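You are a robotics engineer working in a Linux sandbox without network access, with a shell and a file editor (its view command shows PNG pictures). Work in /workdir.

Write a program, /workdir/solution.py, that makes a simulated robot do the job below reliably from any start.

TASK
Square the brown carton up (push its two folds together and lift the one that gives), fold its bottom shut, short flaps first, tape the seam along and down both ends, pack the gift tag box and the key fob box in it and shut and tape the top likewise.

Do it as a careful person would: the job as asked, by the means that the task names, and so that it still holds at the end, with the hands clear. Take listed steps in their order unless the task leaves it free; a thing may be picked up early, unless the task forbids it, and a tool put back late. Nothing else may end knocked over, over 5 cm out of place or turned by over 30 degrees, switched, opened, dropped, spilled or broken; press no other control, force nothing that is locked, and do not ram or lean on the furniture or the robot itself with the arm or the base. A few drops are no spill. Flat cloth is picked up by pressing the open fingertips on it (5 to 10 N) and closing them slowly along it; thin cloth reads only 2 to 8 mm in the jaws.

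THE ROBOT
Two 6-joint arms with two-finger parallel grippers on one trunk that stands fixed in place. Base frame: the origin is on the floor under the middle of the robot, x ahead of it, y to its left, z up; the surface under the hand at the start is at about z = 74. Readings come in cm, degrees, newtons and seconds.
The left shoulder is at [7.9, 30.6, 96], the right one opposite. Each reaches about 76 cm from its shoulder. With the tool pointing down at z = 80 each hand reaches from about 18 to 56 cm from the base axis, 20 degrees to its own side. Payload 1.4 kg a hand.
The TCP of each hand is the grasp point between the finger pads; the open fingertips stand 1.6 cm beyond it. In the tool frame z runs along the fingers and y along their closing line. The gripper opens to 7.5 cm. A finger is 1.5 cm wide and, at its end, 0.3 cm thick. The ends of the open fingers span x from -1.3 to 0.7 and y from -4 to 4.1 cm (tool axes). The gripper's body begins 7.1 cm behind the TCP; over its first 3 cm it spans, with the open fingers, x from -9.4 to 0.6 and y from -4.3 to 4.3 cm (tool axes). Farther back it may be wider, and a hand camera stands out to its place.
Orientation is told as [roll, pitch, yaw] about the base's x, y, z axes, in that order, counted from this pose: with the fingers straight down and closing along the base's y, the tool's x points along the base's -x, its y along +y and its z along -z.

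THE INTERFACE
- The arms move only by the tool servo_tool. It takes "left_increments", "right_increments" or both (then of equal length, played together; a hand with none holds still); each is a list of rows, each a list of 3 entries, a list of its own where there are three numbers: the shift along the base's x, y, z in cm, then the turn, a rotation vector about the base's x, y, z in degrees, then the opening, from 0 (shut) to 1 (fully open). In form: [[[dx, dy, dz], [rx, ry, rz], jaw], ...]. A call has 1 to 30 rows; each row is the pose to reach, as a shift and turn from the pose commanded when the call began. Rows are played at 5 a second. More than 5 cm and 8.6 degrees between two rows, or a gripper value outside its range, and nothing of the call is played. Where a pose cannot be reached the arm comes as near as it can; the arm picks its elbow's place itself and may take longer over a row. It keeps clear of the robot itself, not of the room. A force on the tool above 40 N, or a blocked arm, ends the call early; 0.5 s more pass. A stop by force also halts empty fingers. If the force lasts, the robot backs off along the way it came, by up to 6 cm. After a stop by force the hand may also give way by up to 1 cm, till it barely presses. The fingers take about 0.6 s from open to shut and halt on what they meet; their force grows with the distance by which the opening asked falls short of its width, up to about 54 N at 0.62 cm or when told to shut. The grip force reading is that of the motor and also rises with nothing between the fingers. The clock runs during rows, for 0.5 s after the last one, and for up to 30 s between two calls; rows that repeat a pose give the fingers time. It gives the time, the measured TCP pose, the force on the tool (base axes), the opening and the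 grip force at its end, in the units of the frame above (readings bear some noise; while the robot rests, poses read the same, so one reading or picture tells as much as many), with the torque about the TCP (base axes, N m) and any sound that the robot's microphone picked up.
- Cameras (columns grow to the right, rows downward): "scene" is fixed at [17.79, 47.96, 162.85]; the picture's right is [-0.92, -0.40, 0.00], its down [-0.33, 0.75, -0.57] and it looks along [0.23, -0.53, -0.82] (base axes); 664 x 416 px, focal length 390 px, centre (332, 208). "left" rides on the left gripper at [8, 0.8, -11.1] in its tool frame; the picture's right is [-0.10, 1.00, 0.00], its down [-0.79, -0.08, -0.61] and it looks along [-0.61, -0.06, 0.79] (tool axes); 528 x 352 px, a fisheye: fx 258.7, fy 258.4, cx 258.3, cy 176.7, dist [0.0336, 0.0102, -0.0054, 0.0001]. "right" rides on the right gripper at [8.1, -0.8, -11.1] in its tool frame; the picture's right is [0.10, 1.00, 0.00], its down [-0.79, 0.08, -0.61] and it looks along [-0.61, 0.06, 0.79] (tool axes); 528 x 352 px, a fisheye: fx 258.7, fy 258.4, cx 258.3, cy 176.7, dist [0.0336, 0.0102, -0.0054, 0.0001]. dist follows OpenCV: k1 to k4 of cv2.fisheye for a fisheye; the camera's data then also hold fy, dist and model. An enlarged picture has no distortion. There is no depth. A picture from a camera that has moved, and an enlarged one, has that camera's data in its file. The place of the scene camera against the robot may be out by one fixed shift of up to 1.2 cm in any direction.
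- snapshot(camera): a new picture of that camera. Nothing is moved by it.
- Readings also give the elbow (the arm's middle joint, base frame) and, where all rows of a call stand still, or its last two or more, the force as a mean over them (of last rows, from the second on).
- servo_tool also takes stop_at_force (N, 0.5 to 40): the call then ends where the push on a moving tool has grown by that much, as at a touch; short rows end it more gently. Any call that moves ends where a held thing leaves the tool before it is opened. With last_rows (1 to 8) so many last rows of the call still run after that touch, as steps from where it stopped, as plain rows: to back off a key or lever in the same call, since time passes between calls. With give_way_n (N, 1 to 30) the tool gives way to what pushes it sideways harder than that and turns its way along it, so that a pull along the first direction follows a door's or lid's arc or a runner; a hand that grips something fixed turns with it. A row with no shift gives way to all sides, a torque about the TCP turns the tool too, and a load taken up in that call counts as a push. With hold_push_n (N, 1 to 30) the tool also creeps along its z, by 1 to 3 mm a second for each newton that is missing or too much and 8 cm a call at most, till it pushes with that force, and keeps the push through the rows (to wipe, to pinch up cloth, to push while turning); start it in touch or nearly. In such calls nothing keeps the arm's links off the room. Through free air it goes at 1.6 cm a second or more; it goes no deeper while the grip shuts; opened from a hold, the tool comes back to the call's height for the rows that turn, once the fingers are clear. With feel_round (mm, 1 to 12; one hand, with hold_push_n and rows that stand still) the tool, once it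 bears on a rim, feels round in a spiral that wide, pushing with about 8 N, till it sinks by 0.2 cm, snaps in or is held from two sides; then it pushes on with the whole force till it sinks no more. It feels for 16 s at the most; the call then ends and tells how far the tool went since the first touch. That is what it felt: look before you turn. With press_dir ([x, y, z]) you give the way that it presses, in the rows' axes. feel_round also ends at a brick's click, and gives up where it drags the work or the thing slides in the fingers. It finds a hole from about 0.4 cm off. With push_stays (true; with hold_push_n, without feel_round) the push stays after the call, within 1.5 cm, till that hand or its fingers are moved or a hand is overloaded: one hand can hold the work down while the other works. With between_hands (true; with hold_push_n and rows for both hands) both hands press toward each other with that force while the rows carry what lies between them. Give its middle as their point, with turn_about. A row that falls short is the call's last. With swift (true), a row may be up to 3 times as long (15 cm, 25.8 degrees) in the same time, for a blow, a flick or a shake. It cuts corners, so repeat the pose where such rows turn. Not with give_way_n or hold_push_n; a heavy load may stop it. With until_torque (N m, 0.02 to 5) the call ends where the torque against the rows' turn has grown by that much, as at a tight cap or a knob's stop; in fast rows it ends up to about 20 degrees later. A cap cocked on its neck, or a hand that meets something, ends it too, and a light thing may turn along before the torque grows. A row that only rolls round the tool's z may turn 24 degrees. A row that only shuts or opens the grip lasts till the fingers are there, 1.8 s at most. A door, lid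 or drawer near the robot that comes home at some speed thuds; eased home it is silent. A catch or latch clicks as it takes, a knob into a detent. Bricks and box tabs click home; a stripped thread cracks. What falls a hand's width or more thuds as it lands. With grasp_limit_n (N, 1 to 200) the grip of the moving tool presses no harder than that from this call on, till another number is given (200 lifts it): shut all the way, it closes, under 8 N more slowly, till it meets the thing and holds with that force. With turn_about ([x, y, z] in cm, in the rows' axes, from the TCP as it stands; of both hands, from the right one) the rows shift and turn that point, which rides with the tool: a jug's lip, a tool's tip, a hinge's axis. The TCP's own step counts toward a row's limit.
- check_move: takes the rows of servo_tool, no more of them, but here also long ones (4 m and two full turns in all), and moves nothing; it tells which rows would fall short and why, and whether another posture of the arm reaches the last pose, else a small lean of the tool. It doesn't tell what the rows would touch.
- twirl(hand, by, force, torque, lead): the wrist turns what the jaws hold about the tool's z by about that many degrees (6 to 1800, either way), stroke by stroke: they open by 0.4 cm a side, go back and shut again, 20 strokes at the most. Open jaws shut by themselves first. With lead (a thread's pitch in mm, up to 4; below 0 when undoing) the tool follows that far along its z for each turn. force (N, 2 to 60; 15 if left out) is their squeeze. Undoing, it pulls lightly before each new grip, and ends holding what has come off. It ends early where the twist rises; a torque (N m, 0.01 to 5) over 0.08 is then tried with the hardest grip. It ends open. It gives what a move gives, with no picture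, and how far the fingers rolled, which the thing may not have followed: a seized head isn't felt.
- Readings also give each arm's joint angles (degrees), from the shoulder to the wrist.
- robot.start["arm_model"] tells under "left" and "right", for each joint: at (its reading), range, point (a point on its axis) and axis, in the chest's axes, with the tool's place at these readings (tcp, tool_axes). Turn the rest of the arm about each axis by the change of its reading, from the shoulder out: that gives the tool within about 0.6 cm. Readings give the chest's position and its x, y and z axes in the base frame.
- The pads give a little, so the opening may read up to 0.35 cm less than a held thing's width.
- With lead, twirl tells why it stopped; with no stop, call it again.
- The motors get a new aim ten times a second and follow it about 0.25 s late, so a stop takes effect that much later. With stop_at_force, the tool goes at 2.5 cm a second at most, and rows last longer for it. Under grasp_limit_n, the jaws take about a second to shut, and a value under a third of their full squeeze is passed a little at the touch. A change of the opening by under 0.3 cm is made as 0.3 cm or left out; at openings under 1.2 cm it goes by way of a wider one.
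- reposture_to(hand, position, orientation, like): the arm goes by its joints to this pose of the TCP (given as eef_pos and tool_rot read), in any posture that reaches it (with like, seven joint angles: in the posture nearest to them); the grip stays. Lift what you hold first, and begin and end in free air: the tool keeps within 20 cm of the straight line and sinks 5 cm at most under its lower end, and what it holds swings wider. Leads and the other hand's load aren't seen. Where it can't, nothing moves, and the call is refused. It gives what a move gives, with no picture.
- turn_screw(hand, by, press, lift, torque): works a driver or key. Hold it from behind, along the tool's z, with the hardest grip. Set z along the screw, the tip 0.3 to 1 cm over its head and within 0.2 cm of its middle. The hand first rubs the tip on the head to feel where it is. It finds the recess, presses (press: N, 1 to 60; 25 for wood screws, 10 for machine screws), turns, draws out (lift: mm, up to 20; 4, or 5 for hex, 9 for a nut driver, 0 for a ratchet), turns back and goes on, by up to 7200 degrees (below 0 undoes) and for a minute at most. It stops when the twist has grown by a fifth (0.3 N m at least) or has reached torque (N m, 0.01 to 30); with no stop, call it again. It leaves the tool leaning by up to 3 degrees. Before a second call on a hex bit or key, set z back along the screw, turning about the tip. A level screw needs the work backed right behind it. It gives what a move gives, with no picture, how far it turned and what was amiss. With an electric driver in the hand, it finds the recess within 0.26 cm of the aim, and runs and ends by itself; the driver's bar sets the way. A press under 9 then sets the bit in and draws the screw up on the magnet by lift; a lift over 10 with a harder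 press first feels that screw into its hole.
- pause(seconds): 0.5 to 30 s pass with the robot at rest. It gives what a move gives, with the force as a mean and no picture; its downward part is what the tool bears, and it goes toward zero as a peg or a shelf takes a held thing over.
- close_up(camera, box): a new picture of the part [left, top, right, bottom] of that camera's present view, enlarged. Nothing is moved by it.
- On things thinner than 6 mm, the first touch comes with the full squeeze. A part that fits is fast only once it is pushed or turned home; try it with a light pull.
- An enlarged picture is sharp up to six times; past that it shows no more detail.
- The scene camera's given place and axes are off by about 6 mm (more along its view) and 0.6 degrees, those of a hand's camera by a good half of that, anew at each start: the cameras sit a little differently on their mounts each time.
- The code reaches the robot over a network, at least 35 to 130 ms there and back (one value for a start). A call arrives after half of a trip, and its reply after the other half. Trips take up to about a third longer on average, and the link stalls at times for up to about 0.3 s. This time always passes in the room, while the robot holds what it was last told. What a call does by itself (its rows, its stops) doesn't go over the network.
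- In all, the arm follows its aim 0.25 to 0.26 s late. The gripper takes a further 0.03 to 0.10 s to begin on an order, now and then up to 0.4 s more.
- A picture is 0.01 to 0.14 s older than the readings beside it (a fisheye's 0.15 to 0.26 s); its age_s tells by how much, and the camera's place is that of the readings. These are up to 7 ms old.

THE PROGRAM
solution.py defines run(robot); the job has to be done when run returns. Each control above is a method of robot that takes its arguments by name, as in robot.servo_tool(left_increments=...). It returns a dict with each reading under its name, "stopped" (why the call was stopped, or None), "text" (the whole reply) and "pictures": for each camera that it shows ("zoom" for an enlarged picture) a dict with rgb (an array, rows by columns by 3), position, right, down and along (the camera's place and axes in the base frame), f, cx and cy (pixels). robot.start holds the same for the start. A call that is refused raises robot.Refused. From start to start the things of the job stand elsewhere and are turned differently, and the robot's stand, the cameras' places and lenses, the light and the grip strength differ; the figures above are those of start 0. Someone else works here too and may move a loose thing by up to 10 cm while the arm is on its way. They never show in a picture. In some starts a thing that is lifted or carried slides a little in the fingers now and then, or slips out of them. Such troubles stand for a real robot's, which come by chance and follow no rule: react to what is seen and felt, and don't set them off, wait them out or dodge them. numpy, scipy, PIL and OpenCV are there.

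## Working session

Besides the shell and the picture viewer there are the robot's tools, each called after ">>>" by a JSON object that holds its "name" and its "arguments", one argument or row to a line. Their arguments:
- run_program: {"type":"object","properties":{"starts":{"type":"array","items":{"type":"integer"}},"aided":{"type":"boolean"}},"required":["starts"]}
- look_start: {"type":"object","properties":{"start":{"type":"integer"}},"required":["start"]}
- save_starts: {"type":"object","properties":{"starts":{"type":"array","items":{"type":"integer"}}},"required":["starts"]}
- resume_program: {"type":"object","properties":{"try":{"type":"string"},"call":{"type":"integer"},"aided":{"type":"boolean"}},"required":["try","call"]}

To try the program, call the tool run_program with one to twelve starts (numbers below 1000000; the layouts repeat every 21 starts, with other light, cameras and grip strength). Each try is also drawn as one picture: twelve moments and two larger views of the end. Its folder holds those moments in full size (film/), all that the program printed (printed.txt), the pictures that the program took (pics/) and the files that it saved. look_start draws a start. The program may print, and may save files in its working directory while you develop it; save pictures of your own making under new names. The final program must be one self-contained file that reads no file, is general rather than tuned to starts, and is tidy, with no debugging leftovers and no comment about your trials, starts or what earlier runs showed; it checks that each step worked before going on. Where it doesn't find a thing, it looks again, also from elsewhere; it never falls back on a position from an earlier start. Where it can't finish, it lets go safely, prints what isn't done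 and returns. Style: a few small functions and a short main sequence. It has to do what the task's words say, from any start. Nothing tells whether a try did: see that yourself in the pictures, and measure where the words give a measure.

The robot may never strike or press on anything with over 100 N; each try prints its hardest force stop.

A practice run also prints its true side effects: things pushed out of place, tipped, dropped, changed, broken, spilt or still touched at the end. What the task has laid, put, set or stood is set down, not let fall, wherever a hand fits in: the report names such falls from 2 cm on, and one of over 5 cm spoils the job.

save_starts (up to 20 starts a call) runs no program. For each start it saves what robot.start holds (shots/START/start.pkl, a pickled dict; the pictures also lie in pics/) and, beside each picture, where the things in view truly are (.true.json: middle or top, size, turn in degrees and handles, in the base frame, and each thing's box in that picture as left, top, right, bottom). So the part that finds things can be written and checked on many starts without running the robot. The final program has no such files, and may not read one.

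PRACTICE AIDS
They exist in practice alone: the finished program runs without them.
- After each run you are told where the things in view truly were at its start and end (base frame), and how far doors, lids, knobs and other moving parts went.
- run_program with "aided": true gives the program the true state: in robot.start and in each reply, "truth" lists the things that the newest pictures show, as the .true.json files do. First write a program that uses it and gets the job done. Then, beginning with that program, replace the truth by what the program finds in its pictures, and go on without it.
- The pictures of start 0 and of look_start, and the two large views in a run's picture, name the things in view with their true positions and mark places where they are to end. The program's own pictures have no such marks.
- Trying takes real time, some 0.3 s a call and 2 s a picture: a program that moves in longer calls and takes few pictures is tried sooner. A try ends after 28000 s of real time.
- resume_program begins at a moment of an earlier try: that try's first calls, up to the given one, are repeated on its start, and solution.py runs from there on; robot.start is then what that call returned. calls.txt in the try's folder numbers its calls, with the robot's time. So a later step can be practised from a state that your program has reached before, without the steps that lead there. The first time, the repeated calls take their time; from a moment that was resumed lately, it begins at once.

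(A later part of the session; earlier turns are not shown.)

```bash
cd /workdir && wc -l prog/* && cat prog/e_carton.py
```

```text
  284 prog/a_model.py
  219 prog/b_rig.py
  250 prog/c_see.py
  119 prog/d_handle.py
  433 prog/e_carton.py
   69 prog/f_main.py
 1374 total


# ---------------------------------------------------------------- squaring the carton and turning it over

SQUARING, MIDDLE, CREASING = vec(42, -9, -90), vec(42.5, -1, 90), vec(51.5, -19.5, 97.5)
TAPING, STAGING, GUN_REST = vec(45.2, -2.2, 163), vec(43, 21, 0), vec(47, -46, -102)
TUBES = [Form("lying", 72), Form("lying", 40)]


def slide(rig, goal, spots):
    """Presses on the flat carton, with each arm at its spot along it, and drags it to the goal."""
    def press(arm, pose, lift=0, push=NONE):
        heading = bearing(Frame(start)(spots[arm], 0, 0) - arm.shoulder) + pose[2] - start[2]
        return fingertip(Frame(pose, 1.2 + lift)(spots[arm], 0, 0), aim(heading, 16), .7, push)

    def drag(arm):
        pull = unit(press(arm, goal).p - press(arm, start).p) * 2.2
        return [press(arm, start), press(arm, start, 0, -6 * Z),
                *(press(arm, pose, 0, pull - 6 * Z) for pose in between(start, goal)),
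                press(arm, goal, 0, -6 * Z), press(arm, goal), press(arm, goal, 4)]
    start = rig.carton.pose
    rig.travel({arm: press(arm, start, 7) for arm in spots})
    confirm(rig.carton, spots)
    rig.move({arm: drag(arm) for arm in spots})
    rig.carton.pose = goal


def lay_out(rig, distance, angle):
    """Lays the flat carton in the middle, as nearly as that."""
    carton = rig.carton
    for _ in tries("lay the carton in the middle", lambda: near(carton.pose, SQUARING, distance, angle), 5):
        with careful(rig):
            if length(carton.pose[:2] - SQUARING[:2]) > 5:
                rig.left.travel(rig.left.home)
                slide(rig, vec(*SQUARING[:2], carton.pose[2]), {rig.right: 0})
            else:
                slide(rig, SQUARING, {rig.left: -13, rig.right: 13})
        find(carton, rig.arms)


def leaning(arm, C, tip, lean=35, push=NONE):
    """Shut fingers that lean outward, with their flat side toward a fold."""
    return fingertip(tip, rot(C.V, -arm.side * lean) @ aim(C.azimuth + 90, 0), 0, push)


def meet_folds(rig, C, height):
    """Sets the left tip on the table at the left fold, and the right one that much higher at the right fold."""
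    def beside(arm, gap, z, push=0):
        return leaning(arm, C, C(-arm.side * (HALF_LENGTH + HALF_WIDTH + gap), 0, level[arm] + z), push=-Z * push)
    level = dict.fromkeys(rig.arms, 0.0)
    rig.travel({arm: beside(arm, 1.7, 9) for arm in rig.arms})
    confirm(rig.carton, rig.arms)
    rig.both(beside, (1.7, 1.5), step=2)
    rig.both(beside, (1.7, 0), (1.7, 0, 5), step=.5)
    wanted = {rig.left: rig.left.tip()[2] + .05, rig.right: rig.right.tip()[2] + height}
    level = {arm: z - TABLE for arm, z in wanted.items()}
    rig.both(beside, (1.7, .4), step=.5)
    for _ in range(4):
        rig.both(beside, (1.1, 0), step=.5, rest=1)
        misses = {arm: z - arm.tip()[2] for arm, z in wanted.items()}
        if max(map(abs, misses.values())) < .05:
            break
        level = {arm: level[arm] + .9 * miss for arm, miss in misses.items()}
    rig.move({rig.left: [beside(rig.left, -.6, 0, 1)], rig.right: [beside(rig.right, -.6, 0)]}, step=.3)


def push_folds(rig, height):
    """Pushes the folds together, lifts the right one and leads it past the upright, as the card springs back."""
    def arc(arm, angle, force, left_lean=35, right_lean=35, radius=15):
        tip = hinge + (C.U * cos(angle) + Z * sin(angle)) * radius
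        push = unit(tip - foot) * force
        return leaning(arm, C, foot, left_lean, push - 2 * Z) if arm.side > 0 else leaning(arm, C, tip, right_lean, -push)
    C = Frame(rig.carton.pose)
    meet_folds(rig, C, height)
    foot, hinge, pace = rig.left.tip(), rig.right.tip() - C.U * 15, {"step": .7, "turn": 4}
    rig.both(arc, (0, 6), (5, 15), **pace)
    rig.both(arc, (5, 22), **pace)
    rig.both(arc, (8, 18), (12, 8, 35, 31), (18, 6, 35, 27), (30, 5, 35, 20), **pace)
    if abs(length(rig.right.tip() - rig.left.tip() + foot - hinge) - 15) > .6:
        rig.both(arc, (15, 4), (0, 2), **pace)
        raise Failed("the fold doesn't give")
    rig.both(arc, (45, 4, 35, 15), (60, 3, 35, 10), (75, 3, 40, 10), (90, 3, 45, 10),
             *((angle, 0, 58, angle / 3 - 20, 14.3) for angle in (90, 100, 110, 120, 130, 138)), **pace)
    rig.call("pause", seconds=6)
    rig.both(arc, *((angle, 0, 58, max(10, angle / 3 - 20), 14.3) for angle in range(130, 50, -10)), step=1.2)
    rig.move({rig.left: [leaning(rig.left, C, foot - C.U * 3 + Z * z, 58) for z in (1, 6)],
              rig.right: [arc(rig.right, angle, 0, 58, 10, 16.5) for angle in (55, 50)]}, step=1.5)
    rig.carton.pose, rig.carton.form = vec(*C(-5.7, 0, 0)[:2], C.azimuth), TUBES[0]


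def square_up(rig):
    carton = rig.carton
    for attempt in tries("square the carton up", lambda: carton.form.shear > 58):
        check(carton.form == FLAT, "the carton is only half open")
        lay_out(rig, 1.8, 4)
        with careful(rig):
            push_folds(rig, (.72, .88, .58, .75)[attempt])
        find(carton, rig.arms, [*TUBES, FLAT])


Quarter = namedtuple("Quarter", "line half below ahead way start end")
# The line between the hands as a pose in the carton's frame, half the width there, how far below and ahead of
# that line the edge is that must clear the table, the way round, and where the line is before and after.
QUARTERS = {
    "lying": Quarter(Z * 180, HALF_LENGTH, HALF_WIDTH + CARD, HALF_HEIGHT + FLAP, 1, vec(43.5, -4.5, 90), MIDDLE),
    "standing": Quarter(Z * -90, HALF_WIDTH, 12, HALF_LENGTH + CARD, -1, vec(44.5, -2, 90), vec(44, -2, 90)),
    "on end": Quarter(vec(-2.2, 0, -90), HALF_WIDTH, HALF_LENGTH + CARD, HALF_HEIGHT + 2.5, -1, vec(44.5, -2, 90),
                      vec(44.5, -2, 90))}


def squeeze_line(carton, quarter):
    return vec(*Frame(carton.pose)(*quarter.line[:2], 0)[:2], wrap(carton.pose[2] + quarter.line[2], 90, 180))


def clamping(arm, quarter, F, pitch, tilt, gap, force):
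    """The two fingertips of a hand on a wall, or a gap off it."""
    R, tip = rot(F.U, pitch) @ aim(F.azimuth + 90 + 90 * arm.side, tilt), F(arm.side * (quarter.half + CARD + gap), 0, 0)
    return Goal(tip - R @ vec(-.6, 0, 1.6), R, quarter.half / 13, [(tip, F.U * arm.side * force)])


def centre(rig, quarter):
    """Takes the carton between both hands, as level as they can be, and slides it straight in front of the robot."""
    def ways(tilt, pitch):
        stages = [(start, 4, 0), (start, 1, 0), *((pose, 0, 6.5) for pose in between(start, end)), (end, 0, 0), (end, 4, 0)]
        return {arm: [clamping(arm, quarter, Frame(pose, quarter.below + 1), pitch, tilt, *stage) for pose, *stage in stages]
                for arm in rig.arms}
    carton, start, end = rig.carton, squeeze_line(rig.carton, quarter), quarter.start
    best = max((ways(*hold) for hold in product((77, 68, 55, 40), (-13, -35, 10))),
               key=lambda option: min(2, *(arm.slack(way) for arm, way in option.items())))
    rig.travel({arm: way[0] for arm, way in best.items()})
    confirm(carton, rig.arms)
    rig.move(best, step=.8)
    carton.pose = carton.pose + end - start


def tumbling(arm, quarter):
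    """The way of one hand as the two squeeze the carton and give it a quarter turn about the line between them."""
    def clamp(twist, share, lift, gap, force):
        height = quarter.below * cos(90 * share) + quarter.ahead * sin(90 * share) + lift
        pitch = twist + quarter.way * (share - .5) * 86
        return clamping(arm, quarter, Frame(start + (end - start) * share, height), pitch, 76.5 - 3 * gap, gap, force)
    start, end = squeeze_line(arm.rig.carton, quarter), quarter.end
    stages = [(0, 0, 4, 0), (0, 0, 1.5, 0), (0, 0, 0, 7.5), *((share, 1.3, 0, 6) for share in np.linspace(0, 1, 7)),
              (1, -.1, 0, 6), (1, 0, 0, 0), (1, 0, 1, 0), (1, 0, 4, 0)]
    return max(([clamp(twist, *stage) for stage in stages] for twist in range(-38, 0, 5)), key=arm.slack)


def tumble(rig, ways):
    rig.travel({arm: way[0] for arm, way in ways.items()})
    confirm(rig.carton, rig.arms)
    for first, last, step in ((1, 3, .7), (3, 10, .8), (10, 13, .5), (13, 14, 1.5)):
        rig.move({arm: way[first:last] for arm, way in ways.items()}, step=step, turn=4)


def turn_to(rig, form, azimuth):
    """Gives the carton the quarter turn that leads to a form."""
    carton, before = rig.carton, rig.carton.form
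    quarter = QUARTERS[before.stance]
    for _ in tries("turn the carton", lambda: carton.form.stance == form.stance, 6):
        with careful(rig):
            ways = {arm: tumbling(arm, quarter) for arm in rig.arms}
            within_reach = all(arm.slack(way) > 1 for arm, way in ways.items())
            if within_reach and near(squeeze_line(carton, quarter), quarter.start, 3, 8):
                tumble(rig, ways)
                carton.pose, carton.form = vec(*quarter.end[:2], azimuth), form
            else:
                centre(rig, quarter)
        find(carton, rig.arms, [before, form])


# ---------------------------------------------------------------- folding the flaps

Pinch = namedtuple("Pinch", "side tilt deep")
FAR_END, NEAR_END = Pinch(-1, 74, 2.2), Pinch(1, 74, 2.2)


def seam(carton, pose=None):
    """The frame of the seam: U runs along it, at the height of the long flaps' hinges."""
    return Frame(carton.pose if pose is None else pose, carton.form.solids[0].centre[2] + HALF_HEIGHT)


def fold_of(carton, pinch):
    return carton.form.near if pinch.side > 0 else carton.form.far


def pinching(C, pinch, fold, out=0.0, lift=0.0, jaw=None):
    """The left hand on a long flap, reaching in from its end, or that far out beyond its edge."""
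    Q = rot(C.U, pinch.side * fold)
    R = Q @ aim(C.azimuth + 180, pinch.tilt)
    on_flap = vec(HALF_LENGTH - .3 - pinch.deep, pinch.side * CARD / 2, 5 + out)
    return Goal(C(0, pinch.side * HALF_WIDTH, lift) + Q @ C.axes @ on_flap - R @ Z * 1.6, R, jaw)


def take_flap(rig, pinch):
    left, carton, fold = rig.left, rig.carton, fold_of(rig.carton, pinch)
    left.travel(pinching(seam(carton), pinch, fold, out=5, jaw=.5))
    confirm(carton, [left])
    left.move(*(pinching(seam(carton), pinch, fold, out) for out in (4.5, 0)))
    left.grip(0)
    check(.12 < left.gap() < .6, "the flap isn't in the fingers")


def leave_flap(rig, pinch):
    rig.left.grip(.45)
    rig.left.move(pinching(seam(rig.carton), pinch, fold_of(rig.carton, pinch), out=4.5), step=1.5)


def dragging(carton, pinch, goal):
    poses, fold = between(carton.pose, goal), fold_of(carton, pinch)
    return [pinching(seam(carton, pose), pinch, fold, lift=.4) for pose in poses] + [pinching(seam(carton, goal), pinch, fold)]


def drag_by_flap(rig, pinch, goal):
    rig.left.move(*dragging(rig.carton, pinch, goal), step=1.2, turn=5)
    rig.carton.pose = goal.copy()


def place_carton(rig, goal, distance=1.5, angle=4):
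    """Slides the open carton to a pose by one of its long flaps."""
    def ease(pinch):
        goals = dragging(carton, pinch, goal)
        return min(rig.left.slack(goals) / 8, rig.left.room(goals, 0, carton).min() / 2, 1)
    carton = rig.carton
    for _ in tries("put the carton in its place", lambda: near(carton.pose, goal, distance, angle)):
        with careful(rig):
            rig.right.travel(rig.right.home)
            middles = [Pinch(side, tilt, 8) for tilt in (45, 55) for side in (-1, 1)]
            pinch = max([*(middles if carton.form.far < 12 else ()), NEAR_END, FAR_END], key=ease)
            take_flap(rig, pinch)
            drag_by_flap(rig, pinch, goal)
            leave_flap(rig, pinch)
        find(carton, rig.arms)


def on_short_flap(arm, C, fold, radius, tilt, load=1.0, v=0.0):
    """A fingertip on the short flap of the arm's side, pushing as hard as the crease resists."""
    force = load * ((.14 * fold + 2.7) / radius + (fold > 85)) * (fold > 0)
    out, face = Z * cos(fold) - C.U * arm.side * sin(fold), Z * sin(fold) + C.U * arm.side * cos(fold)
    tip = C(arm.side * HALF_LENGTH, v, -CARD) + out * radius + face * CARD
    return fingertip(tip, aim(C.azimuth - 90 - arm.side * (93 - tilt / 4), tilt), 0, -face * force)


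def fold_short_flaps(rig, packed):
    """Bends the short flaps far in, so that they stay flat; over the boxes the right one is only held down."""
    def stages(arm, *steps):
        return [on_short_flap(arm, C, *step, v=2.5 * packed) for step in steps]
    C, held = seam(rig.carton), (95, 5, 32)
    rig.travel({arm: stages(arm, (-35, 9, 55))[0] for arm in rig.arms})
    confirm(rig.carton, rig.arms)
    flat = [(-20, 6.5, 55), (0, 6, 55), (20, 6, 55), (40, 6, 50), (60, 5.5, 45), (90, 5.5, 32)]
    beyond = [(110, 5.5, 26), (135, 5.5, 20), (150, 6, 15), (167, 6.3, 12)]
    back = [(150, 6, 15, .8), (135, 5.5, 20, .6), (110, 5.5, 26, .3), (95, 5, 32, .3)]
    rig.move({rig.left: stages(rig.left, *flat, *beyond),
              rig.right: stages(rig.right, *flat, *([held] * 4 if packed else beyond))})
    rig.call("pause", seconds=1)
    rig.move({rig.left: stages(rig.left, *back), rig.right: stages(rig.right, *([held] * 4 if packed else back))})
    rig.left.move(*stages(rig.left, (85, 5.5, 32, 0), (40, 7, 35, 0), (-10, 11, 45, 0)), step=1.5)
    rig.carton.form = rig.carton.form._replace(short=98)


def crease(rig, pinch, folds):
    """Rolls the pinched flap about its hinge."""
    rig.left.move(*(pinching(seam(rig.carton), pinch, fold) for fold in folds))
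    rig.carton.form = rig.carton.form._replace(**{"near" if pinch.side > 0 else "far": folds[-1]})


def set_crease(rig, pinch):
    """Bends the pinched flap flat, so that it stays leaning in."""
    crease(rig, pinch, (45, 60, 72, 85))
    rig.call("pause", seconds=5)
    crease(rig, pinch, (70, 55, 43))


def fold_flaps(rig, packed):
    """Folds the short flaps in and creases the long ones, so that they lean in over them."""
    carton = rig.carton
    for _ in tries("fold the short flaps and the far one", lambda: carton.form.short > 80 and carton.form.far > 30):
        place_carton(rig, MIDDLE, 2, 4)
        with careful(rig):
            if carton.form.short < 80 or packed:
                fold_short_flaps(rig, packed)
                find(carton, [rig.left], [carton.form, carton.form._replace(short=40)])
                check(carton.form.short > 80, "a short flap has sprung up")
            take_flap(rig, FAR_END)
            crease(rig, FAR_END, (15, 32))
            back_off(rig.right, 9)
            rig.right.travel(rig.right.home)
            drag_by_flap(rig, FAR_END, CREASING)
            set_crease(rig, FAR_END)
            leave_flap(rig, FAR_END)
        find(carton, rig.arms, [carton.form._replace(far=fold) for fold in (40, 5)])
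    for _ in tries("crease the near flap", lambda: carton.form.near > 30):
        with careful(rig):
            rig.right.travel(rig.right.home)
            take_flap(rig, NEAR_END)
            drag_by_flap(rig, NEAR_END, CREASING)
            crease(rig, NEAR_END, (15, 30))
            set_crease(rig, NEAR_END)
            drag_by_flap(rig, NEAR_END, TAPING)
            leave_flap(rig, NEAR_END)
        find(carton, rig.arms, [carton.form._replace(near=fold) for fold in (40, 5)])


# ---------------------------------------------------------------- taping and packing

WALL, TOP = HALF_LENGTH + 1.45, 1.5  # where the roller's axis is as it runs on an end wall and on the top


def rolling(gun, grasp, C, u, z, slope, push=NONE):
    """The right hand with the gun's roller at a place of the seam, and its handle at a slope toward U."""
    frame = Frame(NONE)
    frame.axes = np.column_stack([-C.U * cos(slope) - Z * sin(slope), Z * cos(slope) - C.U * sin(slope), C.V])
    frame.origin = C(u, 0, z) - frame.axes @ ROLLER
    return holding(gun, grasp, frame, (C(u, 0, z), -push))


def taping_grasp(rig):
    """The grasp on the gun's handle that leaves the arm most play at both ends of the carton."""
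    def play(grasp):
        ends = (-WALL - 2.5, -4.6, 87), (-WALL, TOP, 87), (WALL, -5.8, 44, -C.U * 6), (WALL + 2.5, -5.5, 44)
        return rig.right.slack([rolling(rig.gun, grasp, C, *end) for end in ends])
    C = seam(rig.carton)
    return max(((vec(3, 0, 2.4), aim(0, tilt, 180)) for tilt in range(0, 19, 3)), key=play)


def astride(C, u, z, gap, push=NONE):
    """The left hand with one fingertip on each long flap."""
    return fingertip(C(u, 0, z), aim(C.azimuth + 180, np.interp(z, (1, 9), (20, 36))), gap / OPENING, push)


def backing(C, z, press=0):
    """A left fingertip on the far part of the top, beside the seam."""
    return fingertip(C(-2.5, -4.8, z), aim(-60, 32), 0, -Z * press)


def shut_flaps(rig):
    """Presses both long flaps down with the left hand, which stays on them."""
    carton, C = rig.carton, seam(rig.carton)
    rig.left.travel(astride(C, 2.5, 10, 7.5))
    confirm(carton, [rig.left])
    stages = (5.6, 7.5, 0), (4.5, 6, 4), (3, 4.5, 9), (1.5, 3.5, 14), (.4, 3, 20)
    rig.left.move(*(astride(seam(carton), 1.5, z, gap, -Z * force) for z, gap, force in stages), step=.7)
    check(abs(C.of(rig.left.tip())[2]) < 1.2, "the long flaps don't go down")
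    find(carton, [rig.right], [carton.form._replace(far=90, near=90)], spans=(4, 4, 14))


def roll(rig, *stages, step=.5):
    """Leads the gun's roller through stages and tells how often tape was heard coming off the roll."""
    rig.heard.clear()
    rig.right.move(*(rolling(rig.gun, rig.right.grasp, seam(rig.carton), *stage) for stage in stages), step=step)
    return rig.heard.count("rip")


def run_tape(rig):
    """Rolls the tape up the far end, along the seam and down the near end, while the left hand holds the carton."""
    C, left = seam(rig.carton), rig.left
    inward, down, outward = C.U * 6, -Z * 6.5, -C.U * 7
    rig.right.travel(rolling(rig.gun, rig.right.grasp, C, -WALL - 2.5, -4.8, 87))
    farther = roll(rig, (-WALL - .4, -4.8, 87), (-WALL, -4.8, 87, inward), (-WALL, 0, 87, inward))
    top = roll(rig, (-WALL, .5, 87, inward / 3), (-WALL, 1.5, 87), (-11.4, 2, 87), (-10, 1.7, 87), (-9.9, TOP, 87, down))
    check(C.of(roller(rig))[2] > .6, "the roller hasn't come over the far edge")
    top += roll(rig, (-6.5, TOP, 87, down))
    left.move(astride(C, 2, -.2, 3, -Z * 8), astride(C, 2, -.2, 3), astride(C, 3, 1.5, 3), astride(C, 14, 4, 3))
    left.travel(fingertip(C(12, -22, 10), aim(-60, 35)))
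    top += roll(rig, (-3, TOP, 76, down), (4, TOP, 50, down), (9.6, TOP, 44, down))
    left.travel(backing(C, 3))
    left.move(*(backing(C, .3, press) for press in (0, 20)), step=.8)
    roll(rig, (9.8, TOP, 44), (11.8, 1.7, 44), (WALL + .6, .8, 44), (WALL + .8, -.4, 44), (WALL + .5, -1.5, 44))
    nearer = roll(rig, (WALL, -1.5, 44, outward), (WALL, -5.7, 44, outward))
    roll(rig, (WALL, -5.3, 44), (WALL + 2.5, -5.5, 44), step=.8)
    left.move(*(backing(C, z) for z in (.3, 3)))
    left.travel(left.home)
    roll(rig, (WALL + 5, -4, 60), (WALL + 8, -1, 75), (WALL + 8, 4, 75), step=1.2)
    return farther >= 2 and top >= 9 and nearer >= 2


def roller(rig):
    (p, R), (place, axes) = rig.right.pose(), rig.right.grasp
    return p + R @ axes.T @ (ROLLER - place)


def is_shut(carton):
    return min(carton.form.far, carton.form.near) > 75


def tape_shut(rig):
    """Shuts the long flaps and tapes them."""
    carton, taped = rig.carton, False
    forms = [carton.form._replace(far=90, near=90), carton.form]
    for _ in tries("tape the seam", lambda: is_shut(carton) and taped, 3):
        if not is_shut(carton):
            place_carton(rig, TAPING, 2, 6)
        with careful(rig):
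            shut_flaps(rig)
            grasp = taping_grasp(rig)
            take(rig.right, rig.gun, grasp)
            rig.right.move(holding(rig.gun, grasp, Frame(rig.gun.pose, 5)))
            taped = run_tape(rig)
            rig.right.travel(holding(rig.gun, grasp, Frame(GUN_REST, 4)))
            put_down(rig.right, GUN_REST)
        find(rig.gun, [rig.right])
        find(carton, rig.arms, forms)


def lower_in(rig, box, grasp, v, way):
    """Lifts the held box over the flaps and sets it in the carton; the way has (u, height, lean, pitch)."""
    def at(u, height, lean, pitch):
        frame = Frame((*C(u, v, 0)[:2], C.azimuth - 90), height)
        frame.axes = rot(C.V, lean) @ rot(C.U, -pitch) @ frame.axes
        return frame
    left, C = rig.left, Frame(rig.carton.pose)
    frames = [Frame(box.pose, 3), at(20, 12, 0, 6), at(19, 22, 0, 14), at(*way[0])]
    left.move(*(holding(box, grasp, frame) for frame in frames), step=2)
    left.move(*(holding(box, grasp, at(*stage)) for stage in way[1:]), grasping(grasp, at(*way[-1])), step=.8)
    check(abs(left.gap() - box.width) < .6, f"the {box.name} has slipped")
    check(length(left.pose()[0] - grasping(grasp, at(*way[-1])).p) < 1.6, f"the {box.name} doesn't go in")
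    left.held = None
    rig.things.remove(box)
    left.grip((box.width + .8) / OPENING)
    left.move(*(grasping(grasp, at(*stage)) for stage in way[-2::-1]), step=1.5)


def pack(rig, box, off_centre, tilt, v, way):
    grasp = Z * (box.height + .1) - X * off_centre, aim(0, tilt)
    for _ in tries(f"pack the {box.name}", lambda: box not in rig.things, 3):
        find(box, [rig.left])
        relocate(rig, box, [rig.left], [STAGING], tolerance=3)
        place_carton(rig, MIDDLE, 2, 5)
        box.pose[2] = wrap(box.pose[2], 0, 180)
        with careful(rig):
            take(rig.left, box, grasp)
            lower_in(rig, box, grasp, v, way)
        find(rig.carton, rig.arms)
```

```bash
cd /workdir && cat prog/f_main.py && cat prog/d_handle.py
```

```text
# ---------------------------------------------------------------- the job

def find_things(rig):
    """Finds everything roughly from above, calibrates on the flat carton, then finds the rest exactly."""
    things, views = rig.things, [arm.look() for arm in rig.arms]
    rig.things = [Thing("working place", None, Shape([block((30, -75, 0), (70, 35, 8))]), NONE)]
    for arm in rig.arms:
        arm.travel(arm.home)
        views.append(arm.look())
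    for thing, spans in ((rig.carton, (12, 24, 42)), (rig.tags, (20, 25, 90)), (rig.fobs, (20, 25, 90))):
        thing.pose = next(rough_poses(thing, thing.form, views, spans))
    check(any(calibrate(rig, 3) > .6 for _ in range(3)), "the carton isn't to be seen")
    find(rig.gun, [rig.right], spans=(16, 18, 42))
    rig.gun.home = rig.gun.pose
    for box in (rig.tags, rig.fobs):
        find(box, [rig.left], spans=(11, 11, 90))
    rig.things = things


def make_room(rig):
    """Sets the boxes and the gun aside and lays the carton in the middle, where both arms calibrate on it."""
    stopovers = [(x, y, azimuth) for x in (50, 44, 56) for y in (12, 6, 18) for azimuth in (0, 30, -30)]
    places = {rig.fobs: vec(60.5, 21.5, -12), rig.tags: vec(61, 12.5, -12)}
    for box in sorted(places, key=lambda box: -room_for(rig, box, places[box])):
        relocate(rig, box, rig.arms, [places[box]], stopovers)
    lay_out(rig, 5, 90)
    check(any(calibrate(rig, 6) > .7 for _ in range(2)), "the arms can't be calibrated")
    find(rig.gun, [rig.right])
    relocate(rig, rig.gun, [rig.right], [GUN_REST])


def shut_bottom(rig):
    turn_to(rig, Form("standing", 87.4), 90)
    fold_flaps(rig, packed=False)


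def pack_boxes(rig):
    turn_to(rig, rig.carton.form._replace(stance="on end"), 180)
    turn_to(rig, Form("standing", 92.6, below=90), 180)
    pack(rig, rig.tags, 3.2, 4, 0, [(-1.5, 22, 15, 10), (-3.5, 13, 10, 3), (-5.5, 7, 12, 0), (-7, 1.3, 12, 0)])
    pack(rig, rig.fobs, 2.8, 0, .6, [(1.5, 22, 15, 10), (.8, 13, 10, 4), (.2, 7, 8, 2), (-.2, .9, 7, 0)])


def shut_top(rig):
    fold_flaps(rig, packed=True)


def tidy_up(rig):
    relocate(rig, rig.gun, [rig.right], [rig.gun.home])
    for arm in rig.arms:
        arm.travel(arm.home)


STEPS = [("finding the things", find_things), ("making room", make_room), ("squaring the carton up", square_up),
         ("folding the bottom shut", shut_bottom), ("taping the bottom", tape_shut), ("packing the boxes", pack_boxes),
         ("folding the top shut", shut_top), ("taping the top", tape_shut)]


def run(robot):
    rig, left_to_do = Rig(robot), list(STEPS)
    with careful(rig):
        while left_to_do:
            left_to_do[0][1](rig)
            left_to_do.pop(0)
    with careful(rig):
        tidy_up(rig)
    print("Not done: " + ", ".join(name for name, _ in left_to_do) if left_to_do else "Done.")


# ---------------------------------------------------------------- handling things

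def tries(what, done, count=4):
    """Counts attempts until the thing is done."""
    for attempt in range(count):
        if done():
            return
        yield attempt
    check(done(), f"it didn't work to {what}")


@contextmanager
def careful(rig):
    """Whatever goes wrong within, the hands end free, so that they can look and try again."""
    try:
        yield
    except Failed as trouble:
        print("Trouble:", trouble)
        let_go(rig)


def let_go(rig):
    """Takes the force off, lays back what is still held and draws the hands away."""
    for arm in rig.arms[::-1]:
        if arm.held and abs(arm.gap() - arm.held.width) > .8:
            arm.held = None
        with suppress(Failed):
            if arm.held:
                arm.travel(holding(arm.held, arm.grasp, Frame(arm.held.pose, 3)))
                put_down(arm, arm.held.pose)
            else:
                back_off(arm)


def back_off(arm, distance=5):
    p, R = arm.pose()
    jaw = max(arm.jaw, min(1, (arm.gap() + 1.5) / OPENING))
    ways = [[Goal(p, R, jaw), Goal(p + way * distance, R, jaw)] for way in (-R @ Z, unit(Z - R @ Z), Z, NONE)]
    arm.move(*max(ways, key=lambda goals: min(arm.slack(goals), 1) + min(arm.room(goals, jaw)[1], 1)), step=1.5)


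def grasping(grasp, frame, jaw=None):
    return Goal(frame(*grasp[0]), frame.axes @ grasp[1], jaw)


def holding(thing, grasp, frame, *loads):
    return grasping(grasp, frame)._replace(loads=[(frame(*thing.balance), -Z * thing.weight), *loads])


def take(arm, thing, grasp, skew=0):
    """Grips the thing; fingers that come down askew turn it by that much."""
    arm.travel(grasping(grasp, Frame(thing.pose + Z * skew, 8), 1.0))
    confirm(thing, [arm])
    thing.pose = thing.pose + Z * skew
    arm.move(*(grasping(grasp, Frame(thing.pose, lift), thing.jaw) for lift in (7, 0)))
    arm.grip(0, thing.squeeze)
    check(abs(arm.gap() - thing.width) < .6, f"the {thing.name} isn't in the fingers")
    arm.held, arm.grasp = thing, grasp


def put_down(arm, pose):
    thing, grasp = arm.held, arm.grasp
    arm.move(holding(thing, grasp, Frame(pose, .5)), holding(thing, grasp, Frame(pose)), grasping(grasp, Frame(pose)),
             step=.6)
    arm.held, thing.pose = None, vec(*pose)
    arm.grip((thing.width + 1.5) / OPENING)
    arm.move(grasping(grasp, Frame(pose, 8)), step=2)


def carry(arm, end):
    """Carries the held thing just over the table, round other things, or else over them."""
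    start = arm.held.pose
    vias = sorted(product(range(38, 62, 4), range(-58, 33, 5), (start[2], end[2])),
                  key=lambda via: length(via[:2] - start[:2]) + length(via[:2] - end[:2]))
    for lift, *corners in [(1.8, start, end), *((1.8, start, via, end) for via in vias[:50]), (10, start, end)]:
        goals = [holding(arm.held, arm.grasp, Frame(pose, lift))
                 for leg in zip(corners, corners[1:]) for pose in between(*leg)]
        room = arm.room(goals, arm.held.width / OPENING)
        if room.min() > min(room[0], room[-1], 1.2) - .3 and arm.slack(goals) > 0:
            return arm.move(*goals, step=1.5)
    raise Failed(f"there is no way for the {arm.held.name}")


def room_for(rig, thing, place):
    points = np.vstack([solid.surface() for solid in thing.solids(place)])
    return min(solid.distance(points).min() for other in rig.things if other is not thing for solid in other.solids())


def plan_shift(rig, thing, arms, places):
    """The first free place that an arm can take the thing to, with that arm, its best grasp and skew."""
    def ease(option):
        arm, grasp, skew, end = option
        goals = [grasping(grasp, Frame(pose, lift)) for pose in (thing.pose + Z * skew, end) for lift in (0, 4, 8)]
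        slack = arm.slack(goals) / 15
        return slack if slack < .1 else min(slack, arm.room(goals, thing.jaw, thing).min() / .7, 1 - abs(skew) / 30)
    for place in places:
        ends = [vec(*place) + Z * turn for turn in range(-720, 721, thing.period)
                if abs(place[2] + turn - thing.pose[2]) <= 180]
        if room_for(rig, thing, place) > .8:
            best = max(product(arms, thing.grasps, thing.skews, ends), key=ease)
            if ease(best) > .2:
                return best
    raise Failed(f"no hand can move the {thing.name}")


def relocate(rig, thing, arms, places, stopovers=(), tolerance=2.0):
    """Moves a box or the gun to one of the places, if need be by way of a stopover."""
    for _ in tries(f"move the {thing.name}", lambda: any(near(thing.pose, p, tolerance, 10) for p in places), 5):
        rig.travel({arm: arm.home for arm in rig.arms})
        arm, grasp, skew, end = plan_shift(rig, thing, arms, [*places, *stopovers])
        with careful(rig):
            take(arm, thing, grasp, skew)
            carry(arm, end)
            put_down(arm, end)
            if recognise(thing, [arm.look()]):
                continue
        find(thing, [arm], spans=(16, 16, 60))
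```

```bash
cd /workdir && cat prog/a_model.py
```

```text
"""Squares up a flat carton, shuts and tapes its bottom, packs two boxes in it, shuts and tapes its top.

Lengths are in cm, angles in degrees and forces in N, in the robot's base frame. Things are found by
fitting their outlines to the pictures of the two hand cameras. The joints are soft, so a push is
made by commanding the joint deflection that goes with it, and it is felt the same way.
"""
from collections import namedtuple
from contextlib import contextmanager, suppress
from functools import cached_property
from itertools import islice, product

import cv2
import numpy as np
from scipy.ndimage import map_coordinates
from scipy.optimize import least_squares
from scipy.spatial.distance import cdist
from scipy.spatial.transform import Rotation

X, Y, Z = np.eye(3)
NONE = np.zeros(3)
DOWN = np.diag([-1.0, 1.0, -1.0])
TABLE = 74.0


class Failed(Exception):
    """A step didn't work out."""


def check(condition, trouble):
    if not condition:
        raise Failed(trouble)


# ---------------------------------------------------------------- geometry

def vec(*values):
    return np.array(values, float)


def length(v):
    return np.linalg.norm(v, axis=-1)


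def unit(v):
    return v / max(length(v), 1e-9)


def sin(degrees):
    return np.sin(np.radians(degrees))


def cos(degrees):
    return np.cos(np.radians(degrees))


def bearing(v):
    return np.degrees(np.arctan2(v[1], v[0]))


def wrap(angle, near=0.0, period=360):
    return near + (angle - near + period / 2) % period - period / 2


def rot(axis, degrees):
    """Rotation about a unit axis; an array of angles gives a stack of matrices."""
    a = np.asarray(degrees, float)[..., None, None]
    K = np.array([[0, -axis[2], axis[1]], [axis[2], 0, -axis[0]], [-axis[1], axis[0], 0]])
    return np.eye(3) + sin(a) * K + (1 - cos(a)) * (K @ K)


def to_rotvec(R):
    return Rotation.from_matrix(R).as_rotvec(degrees=True)


def from_rotvec(v):
    return Rotation.from_rotvec(v, degrees=True).as_matrix()


def aim(azimuth, tilt, roll=0.0):
    """Tool axes: tilted from straight down toward an azimuth, then rolled about the fingers."""
    return rot(Z, azimuth) @ rot(Y, -tilt) @ DOWN @ rot(Z, roll)


class Frame:
    """A level frame at a pose (x, y, azimuth) and a height over the table; U is at the azimuth, V left of it."""

    def __init__(self, pose, height=0.0):
        self.origin, self.azimuth, self.axes = vec(*pose[:2], TABLE + height), pose[2], rot(Z, pose[2])
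        self.U, self.V = self.axes.T[:2]

    def __call__(self, u, v, z):
        return self.origin + self.axes @ vec(u, v, z)

    def of(self, point):
        return (point - self.origin) @ self.axes


def between(start, end):
    """Poses along the straight way from one to the other."""
    return np.linspace(start, end, int(length((vec(*end) - start) / vec(3, 3, 10))) + 2)


def near(pose, goal, distance, angle):
    return length(pose[:2] - goal[:2]) < distance and abs(wrap(pose[2] - goal[2], period=180)) < angle


class Solid(namedtuple("Solid", "centre axes half round", defaults=[False])):
    """A cuboid, or a disc about its third axis."""
    CUBE = np.array(list(product((-1, 1), repeat=3)))
    DISC = np.array([(cos(a), sin(a), z) for a in range(0, 360, 20) for z in (-1, 1)])

    def moved(self, R, shift):
        return self._replace(centre=R @ self.centre + shift, axes=R @ self.axes)

    def corners(self):
        return self.centre + ((self.DISC if self.round else self.CUBE) * self.half) @ self.axes.T

    def surface(self):
        grid = np.array(list(product(*(np.linspace(-1, 1, int(half / 2) + 2) for half in self.half))))
        return self.corners() if self.round else self.centre + (grid * self.half) @ self.axes.T

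    def distance(self, points):
        local = np.abs((points - self.centre) @ self.axes)
        if self.round:
            local[..., :2] = np.hypot(local[..., :1], local[..., 1:2]) * vec(1, 0)
        out = local - self.half
        return length(np.maximum(out, 0)) + np.minimum(out.max(-1), 0)


def block(low, high):
    return Solid((vec(*low) + high) / 2, np.eye(3), (vec(*high) - low) / 2)


# ---------------------------------------------------------------- the arms' build

LIMITS = np.array([[-148, 148], [-88, 118], [34, 175], [-88, 88], [-88, 88], [-118, 118]])
STIFFNESS = np.radians(vec(80, 80, 80, 10, 10, 10)) * 100  # N cm per degree
FRICTION = vec(50, 60, 50, 8, 8, 6)  # N cm
UPPER_ARM, FOREARM, WRIST, HAND = vec(0, 0, 26.4), vec(24.5, 0, 6), vec(7.4, 0, 0), vec(4.4, 0, 16.63)
TIP = vec(-0.3, 0, 1.6)
OPENING = 7.5


def forward(base, q):
    """Tool position and axes, and the points and axes of the six joints, for one or many postures."""
    q = np.moveaxis(q, -1, 0)
    swivel = rot(Z, q[0])
    upper, fore, wrist = (swivel @ rot(Y, a) for a in (q[1], q[1] + q[2] - 90, q[1] + q[2] + q[3] - 90))
    R = wrist @ rot(Z, -q[4]) @ rot(X, q[5]) @ rot(Y, 90)
    chain = base + np.cumsum([swivel @ NONE, swivel @ X * 2, upper @ UPPER_ARM, fore @ FOREARM, wrist @ WRIST,
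                              R @ NONE], axis=0)
    axes = [swivel @ Z, upper @ Y, upper @ Y, upper @ Y, -wrist @ Z, R @ Z]
    return chain[5] + R @ HAND, R, chain, np.array(axes)


def inverse(base, p, R):
    """Joint angles for a tool pose; beyond the arm's length the elbow comes out stretched, past its limit."""
    wrist = p - R @ HAND - base
    swivel = bearing(wrist)
    R, wrist = rot(Z, -swivel) @ R, rot(Z, -swivel) @ wrist
    sideways = -np.degrees(np.arcsin(np.clip(R[1, 2], -1, 1)))
    pitch = np.degrees(np.arctan2(-R[2, 2], R[0, 2]))
    roll = bearing(((rot(Y, pitch) @ rot(Z, -sideways)).T @ R[:, 1])[1:])
    x, _, z = wrist - rot(Y, pitch) @ WRIST - 2 * X
    a, b, d = length(UPPER_ARM), length(FOREARM), np.hypot(x, z)
    at_shoulder, at_elbow = np.degrees(np.arccos(np.clip([(a * a + d * d - b * b) / (2 * a * d),
                                                          (a * a + b * b - d * d) / (2 * a * b)], -1, 1)))
    lift, elbow = bearing((z, x)) - at_shoulder, 180 - at_elbow + bearing(FOREARM[::2])
    return vec(swivel, lift, elbow, wrap(pitch - lift - elbow + 90), sideways, roll)


def margin(q):
    return np.minimum(q - LIMITS[:, 0], LIMITS[:, 1] - q).min()


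def levers(base, q, point):
    """Joint torques per newton at a point that moves with the hand."""
    _, _, chain, axes = forward(base, q)
    return np.cross(axes, point - chain)


def hand_parts(jaw):
    """Surface points of the two fingers, the body, the motor and the camera, in the tool frame."""
    profile = [(1.6, -0.7, .25), (0.4, -1.7, .4), (-0.8, -2.8, .6), (-2, -3.8, 1), (-3.4, -5, 1.6),
               (-4.7, -7, 2.2), (-5.6, -9.5, 2.6)]
    finger = np.array([(x, jaw * OPENING / 2 + y, z) for z, back, thick in profile
                       for x in np.linspace(back, .65, int(1.8 - back / 2.5) + 1) for y in (0, thick)])
    body = [(x, y, z) for x in np.linspace(-9.5, .6, 5) for y in (-4.3, 0, 4.3) for z in (-7, -9.4)]
    motor = [(-4.4 + 3.5 * cos(a), 3.5 * sin(a), z) for a in range(0, 360, 60) for z in (-12, -16, -20)]
    camera = list(product((6.9, 10.1), (-1.9, 1.9), (-10.9, -14.1))) + [(x, 0, -12) for x in (1, 3, 5)]
    return [finger, finger * vec(1, -1, 1), np.array(body), np.array(motor), np.array(camera)]


# ---------------------------------------------------------------- the things

CARD = 0.35
HALF_LENGTH, HALF_WIDTH, HALF_HEIGHT, FLAP = 11.0, 7.5, 5.05, 7.6
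STANCES = {"standing": np.eye(3), "lying": np.column_stack([X, Z, -Y]), "on end": rot(Y, 90)}
ROLLER = vec(23.55, -3.35, 2.9)  # from the table under the middle of the tape gun's handle
ROOM = [block((-50, -200, 0), (200, 200, TABLE)), block((-15, -43, 0), (15, 43, 89)),
        block((-9, -3.5, 0), (-2, 3.5, 170)), block((69, -90, 0), (200, 60, 78)),
        block((74, -60, 0), (200, 20, 104))]


class Shape(namedtuple("Shape", "solids")):
    """A form that doesn't bend."""

    def bent(self, amounts):
        return self


class Form(namedtuple("Form", "stance shear far near short below", defaults=[0, 0, 0, 0])):
    """The carton's shape: its corner angle, and how far its two long flaps, its short flaps and the flaps
    of its other end are folded in. Its length lies at its azimuth."""

    def bent(self, amounts):
        """The form with its first four angles changed, each in units of how much it tends to vary."""
        play = 0 if self == FLAT else vec(10, 0, 0, 0) if self.stance == "lying" else vec(2, 10, 10, 10)
        return Form(self.stance, *(self[1:5] + play * amounts), self.below)

    @cached_property
    def solids(self):
        slant = vec(cos(self.shear), sin(self.shear), 0)
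        walls = [(-slant * HALF_WIDTH, X, HALF_LENGTH, HALF_HEIGHT, self.far),
                 (slant * HALF_WIDTH, -X, HALF_LENGTH, HALF_HEIGHT, self.near),
                 (X * HALF_LENGTH, slant, HALF_WIDTH, HALF_HEIGHT - CARD, self.short),
                 (-X * HALF_LENGTH, -slant, HALF_WIDTH, HALF_HEIGHT - CARD, self.short)]
        cards = []
        for middle, along, width, height, above in walls:
            inward = vec(-along[1], along[0], 0)
            middle = middle - inward * CARD / 2
            cards.append(Solid(middle, np.column_stack([along, Z, inward]), vec(width, height, CARD / 2)))
            for up, fold in ((Z, above), (-Z, self.below)):
                out, face = up * cos(fold) + inward * sin(fold), inward * cos(fold) - up * sin(fold)
                cards.append(Solid(middle + up * height + out * FLAP / 2, np.column_stack([along, out, face]),
                                   vec(width - .3, FLAP / 2, CARD / 2)))
        cards = [card.moved(STANCES[self.stance], 0) for card in cards]
        lowest = min(card.centre[2] - np.abs(card.axes[2]) @ card.half for card in cards)
        cards = [card.moved(np.eye(3), -Z * lowest) for card in cards]
        if self == FLAT:  # only its upper layer shows, and the tips of the long flaps under it
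            return cards[3:6] + cards[9:] + [card._replace(half=card.half - 2 * X) for card in cards[1:3]]
        return cards


FLAT = Form("lying", 2)


class Thing:
    """Something on the table: its colour, its shape and where it is believed to be."""
    coloured = slice(None)

    def __init__(self, name, colour, form, pose):
        self.name, self.colour, self.form, self.pose = name, colour, form, vec(*pose)

    def solids(self, pose=None, form=None):
        frame = Frame(self.pose if pose is None else pose)
        return [solid.moved(frame.axes, frame.origin) for solid in (form or self.form).solids]

    def middle(self):
        return np.mean([solid.centre for solid in self.solids()[self.coloured]], axis=0)


class Box(Thing):
    """A small box, with its length at its azimuth. Grasps are tool poses in its own frame."""
    weight, squeeze, period, jaw, skews = 2.4, 28, 180, 1.0, (0, -14, 14)

    def __init__(self, name, colour, size, pose):
        self.width, self.height, self.balance = size[1], size[2], Z * size[2] / 2
        self.grasps = [(self.balance + Z * 1.5 - rot(Z, way) @ X * sin(tilt) * 2, aim(way, tilt))
                       for tilt in (30, 15, 45, 0, 60, -15, -30, -45) for way in (0, 180)]
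        super().__init__(name, colour, Shape([Solid(self.balance, np.eye(3), vec(*size) / 2 - .1)]), pose)


class Gun(Thing):
    """The tape gun as it lies, with its handle at its azimuth: handle, hub, roll, roller and side plate."""
    weight, squeeze, period, width, jaw, balance, coloured = 4.3, 200, 360, 2.2, .7, vec(11, 1.2, 2.9), slice(2)
    grasps, skews = [(vec(3, 0, 2.4), aim(0, tilt)) for tilt in (30, 20, 40, 10, 50)], (0,)

    def __init__(self, name, colour, pose):
        solids = [block((-6, -1, 1.2), (7, 1, 4.6)), Solid(vec(13.05, 2.5, 5.2), np.eye(3), vec(3.8, 3.8, .3), True),
                  Solid(vec(13.05, 2.5, 2.9), np.eye(3), vec(5.45, 5.45, 2.4), True),
                  Solid(ROLLER, np.eye(3), vec(1.2, 1.2, 2.9), True), block((7, -4, 0), (23.5, 1, .5))]
        super().__init__(name, colour, Shape(solids), pose)
        self.home = self.pose
```

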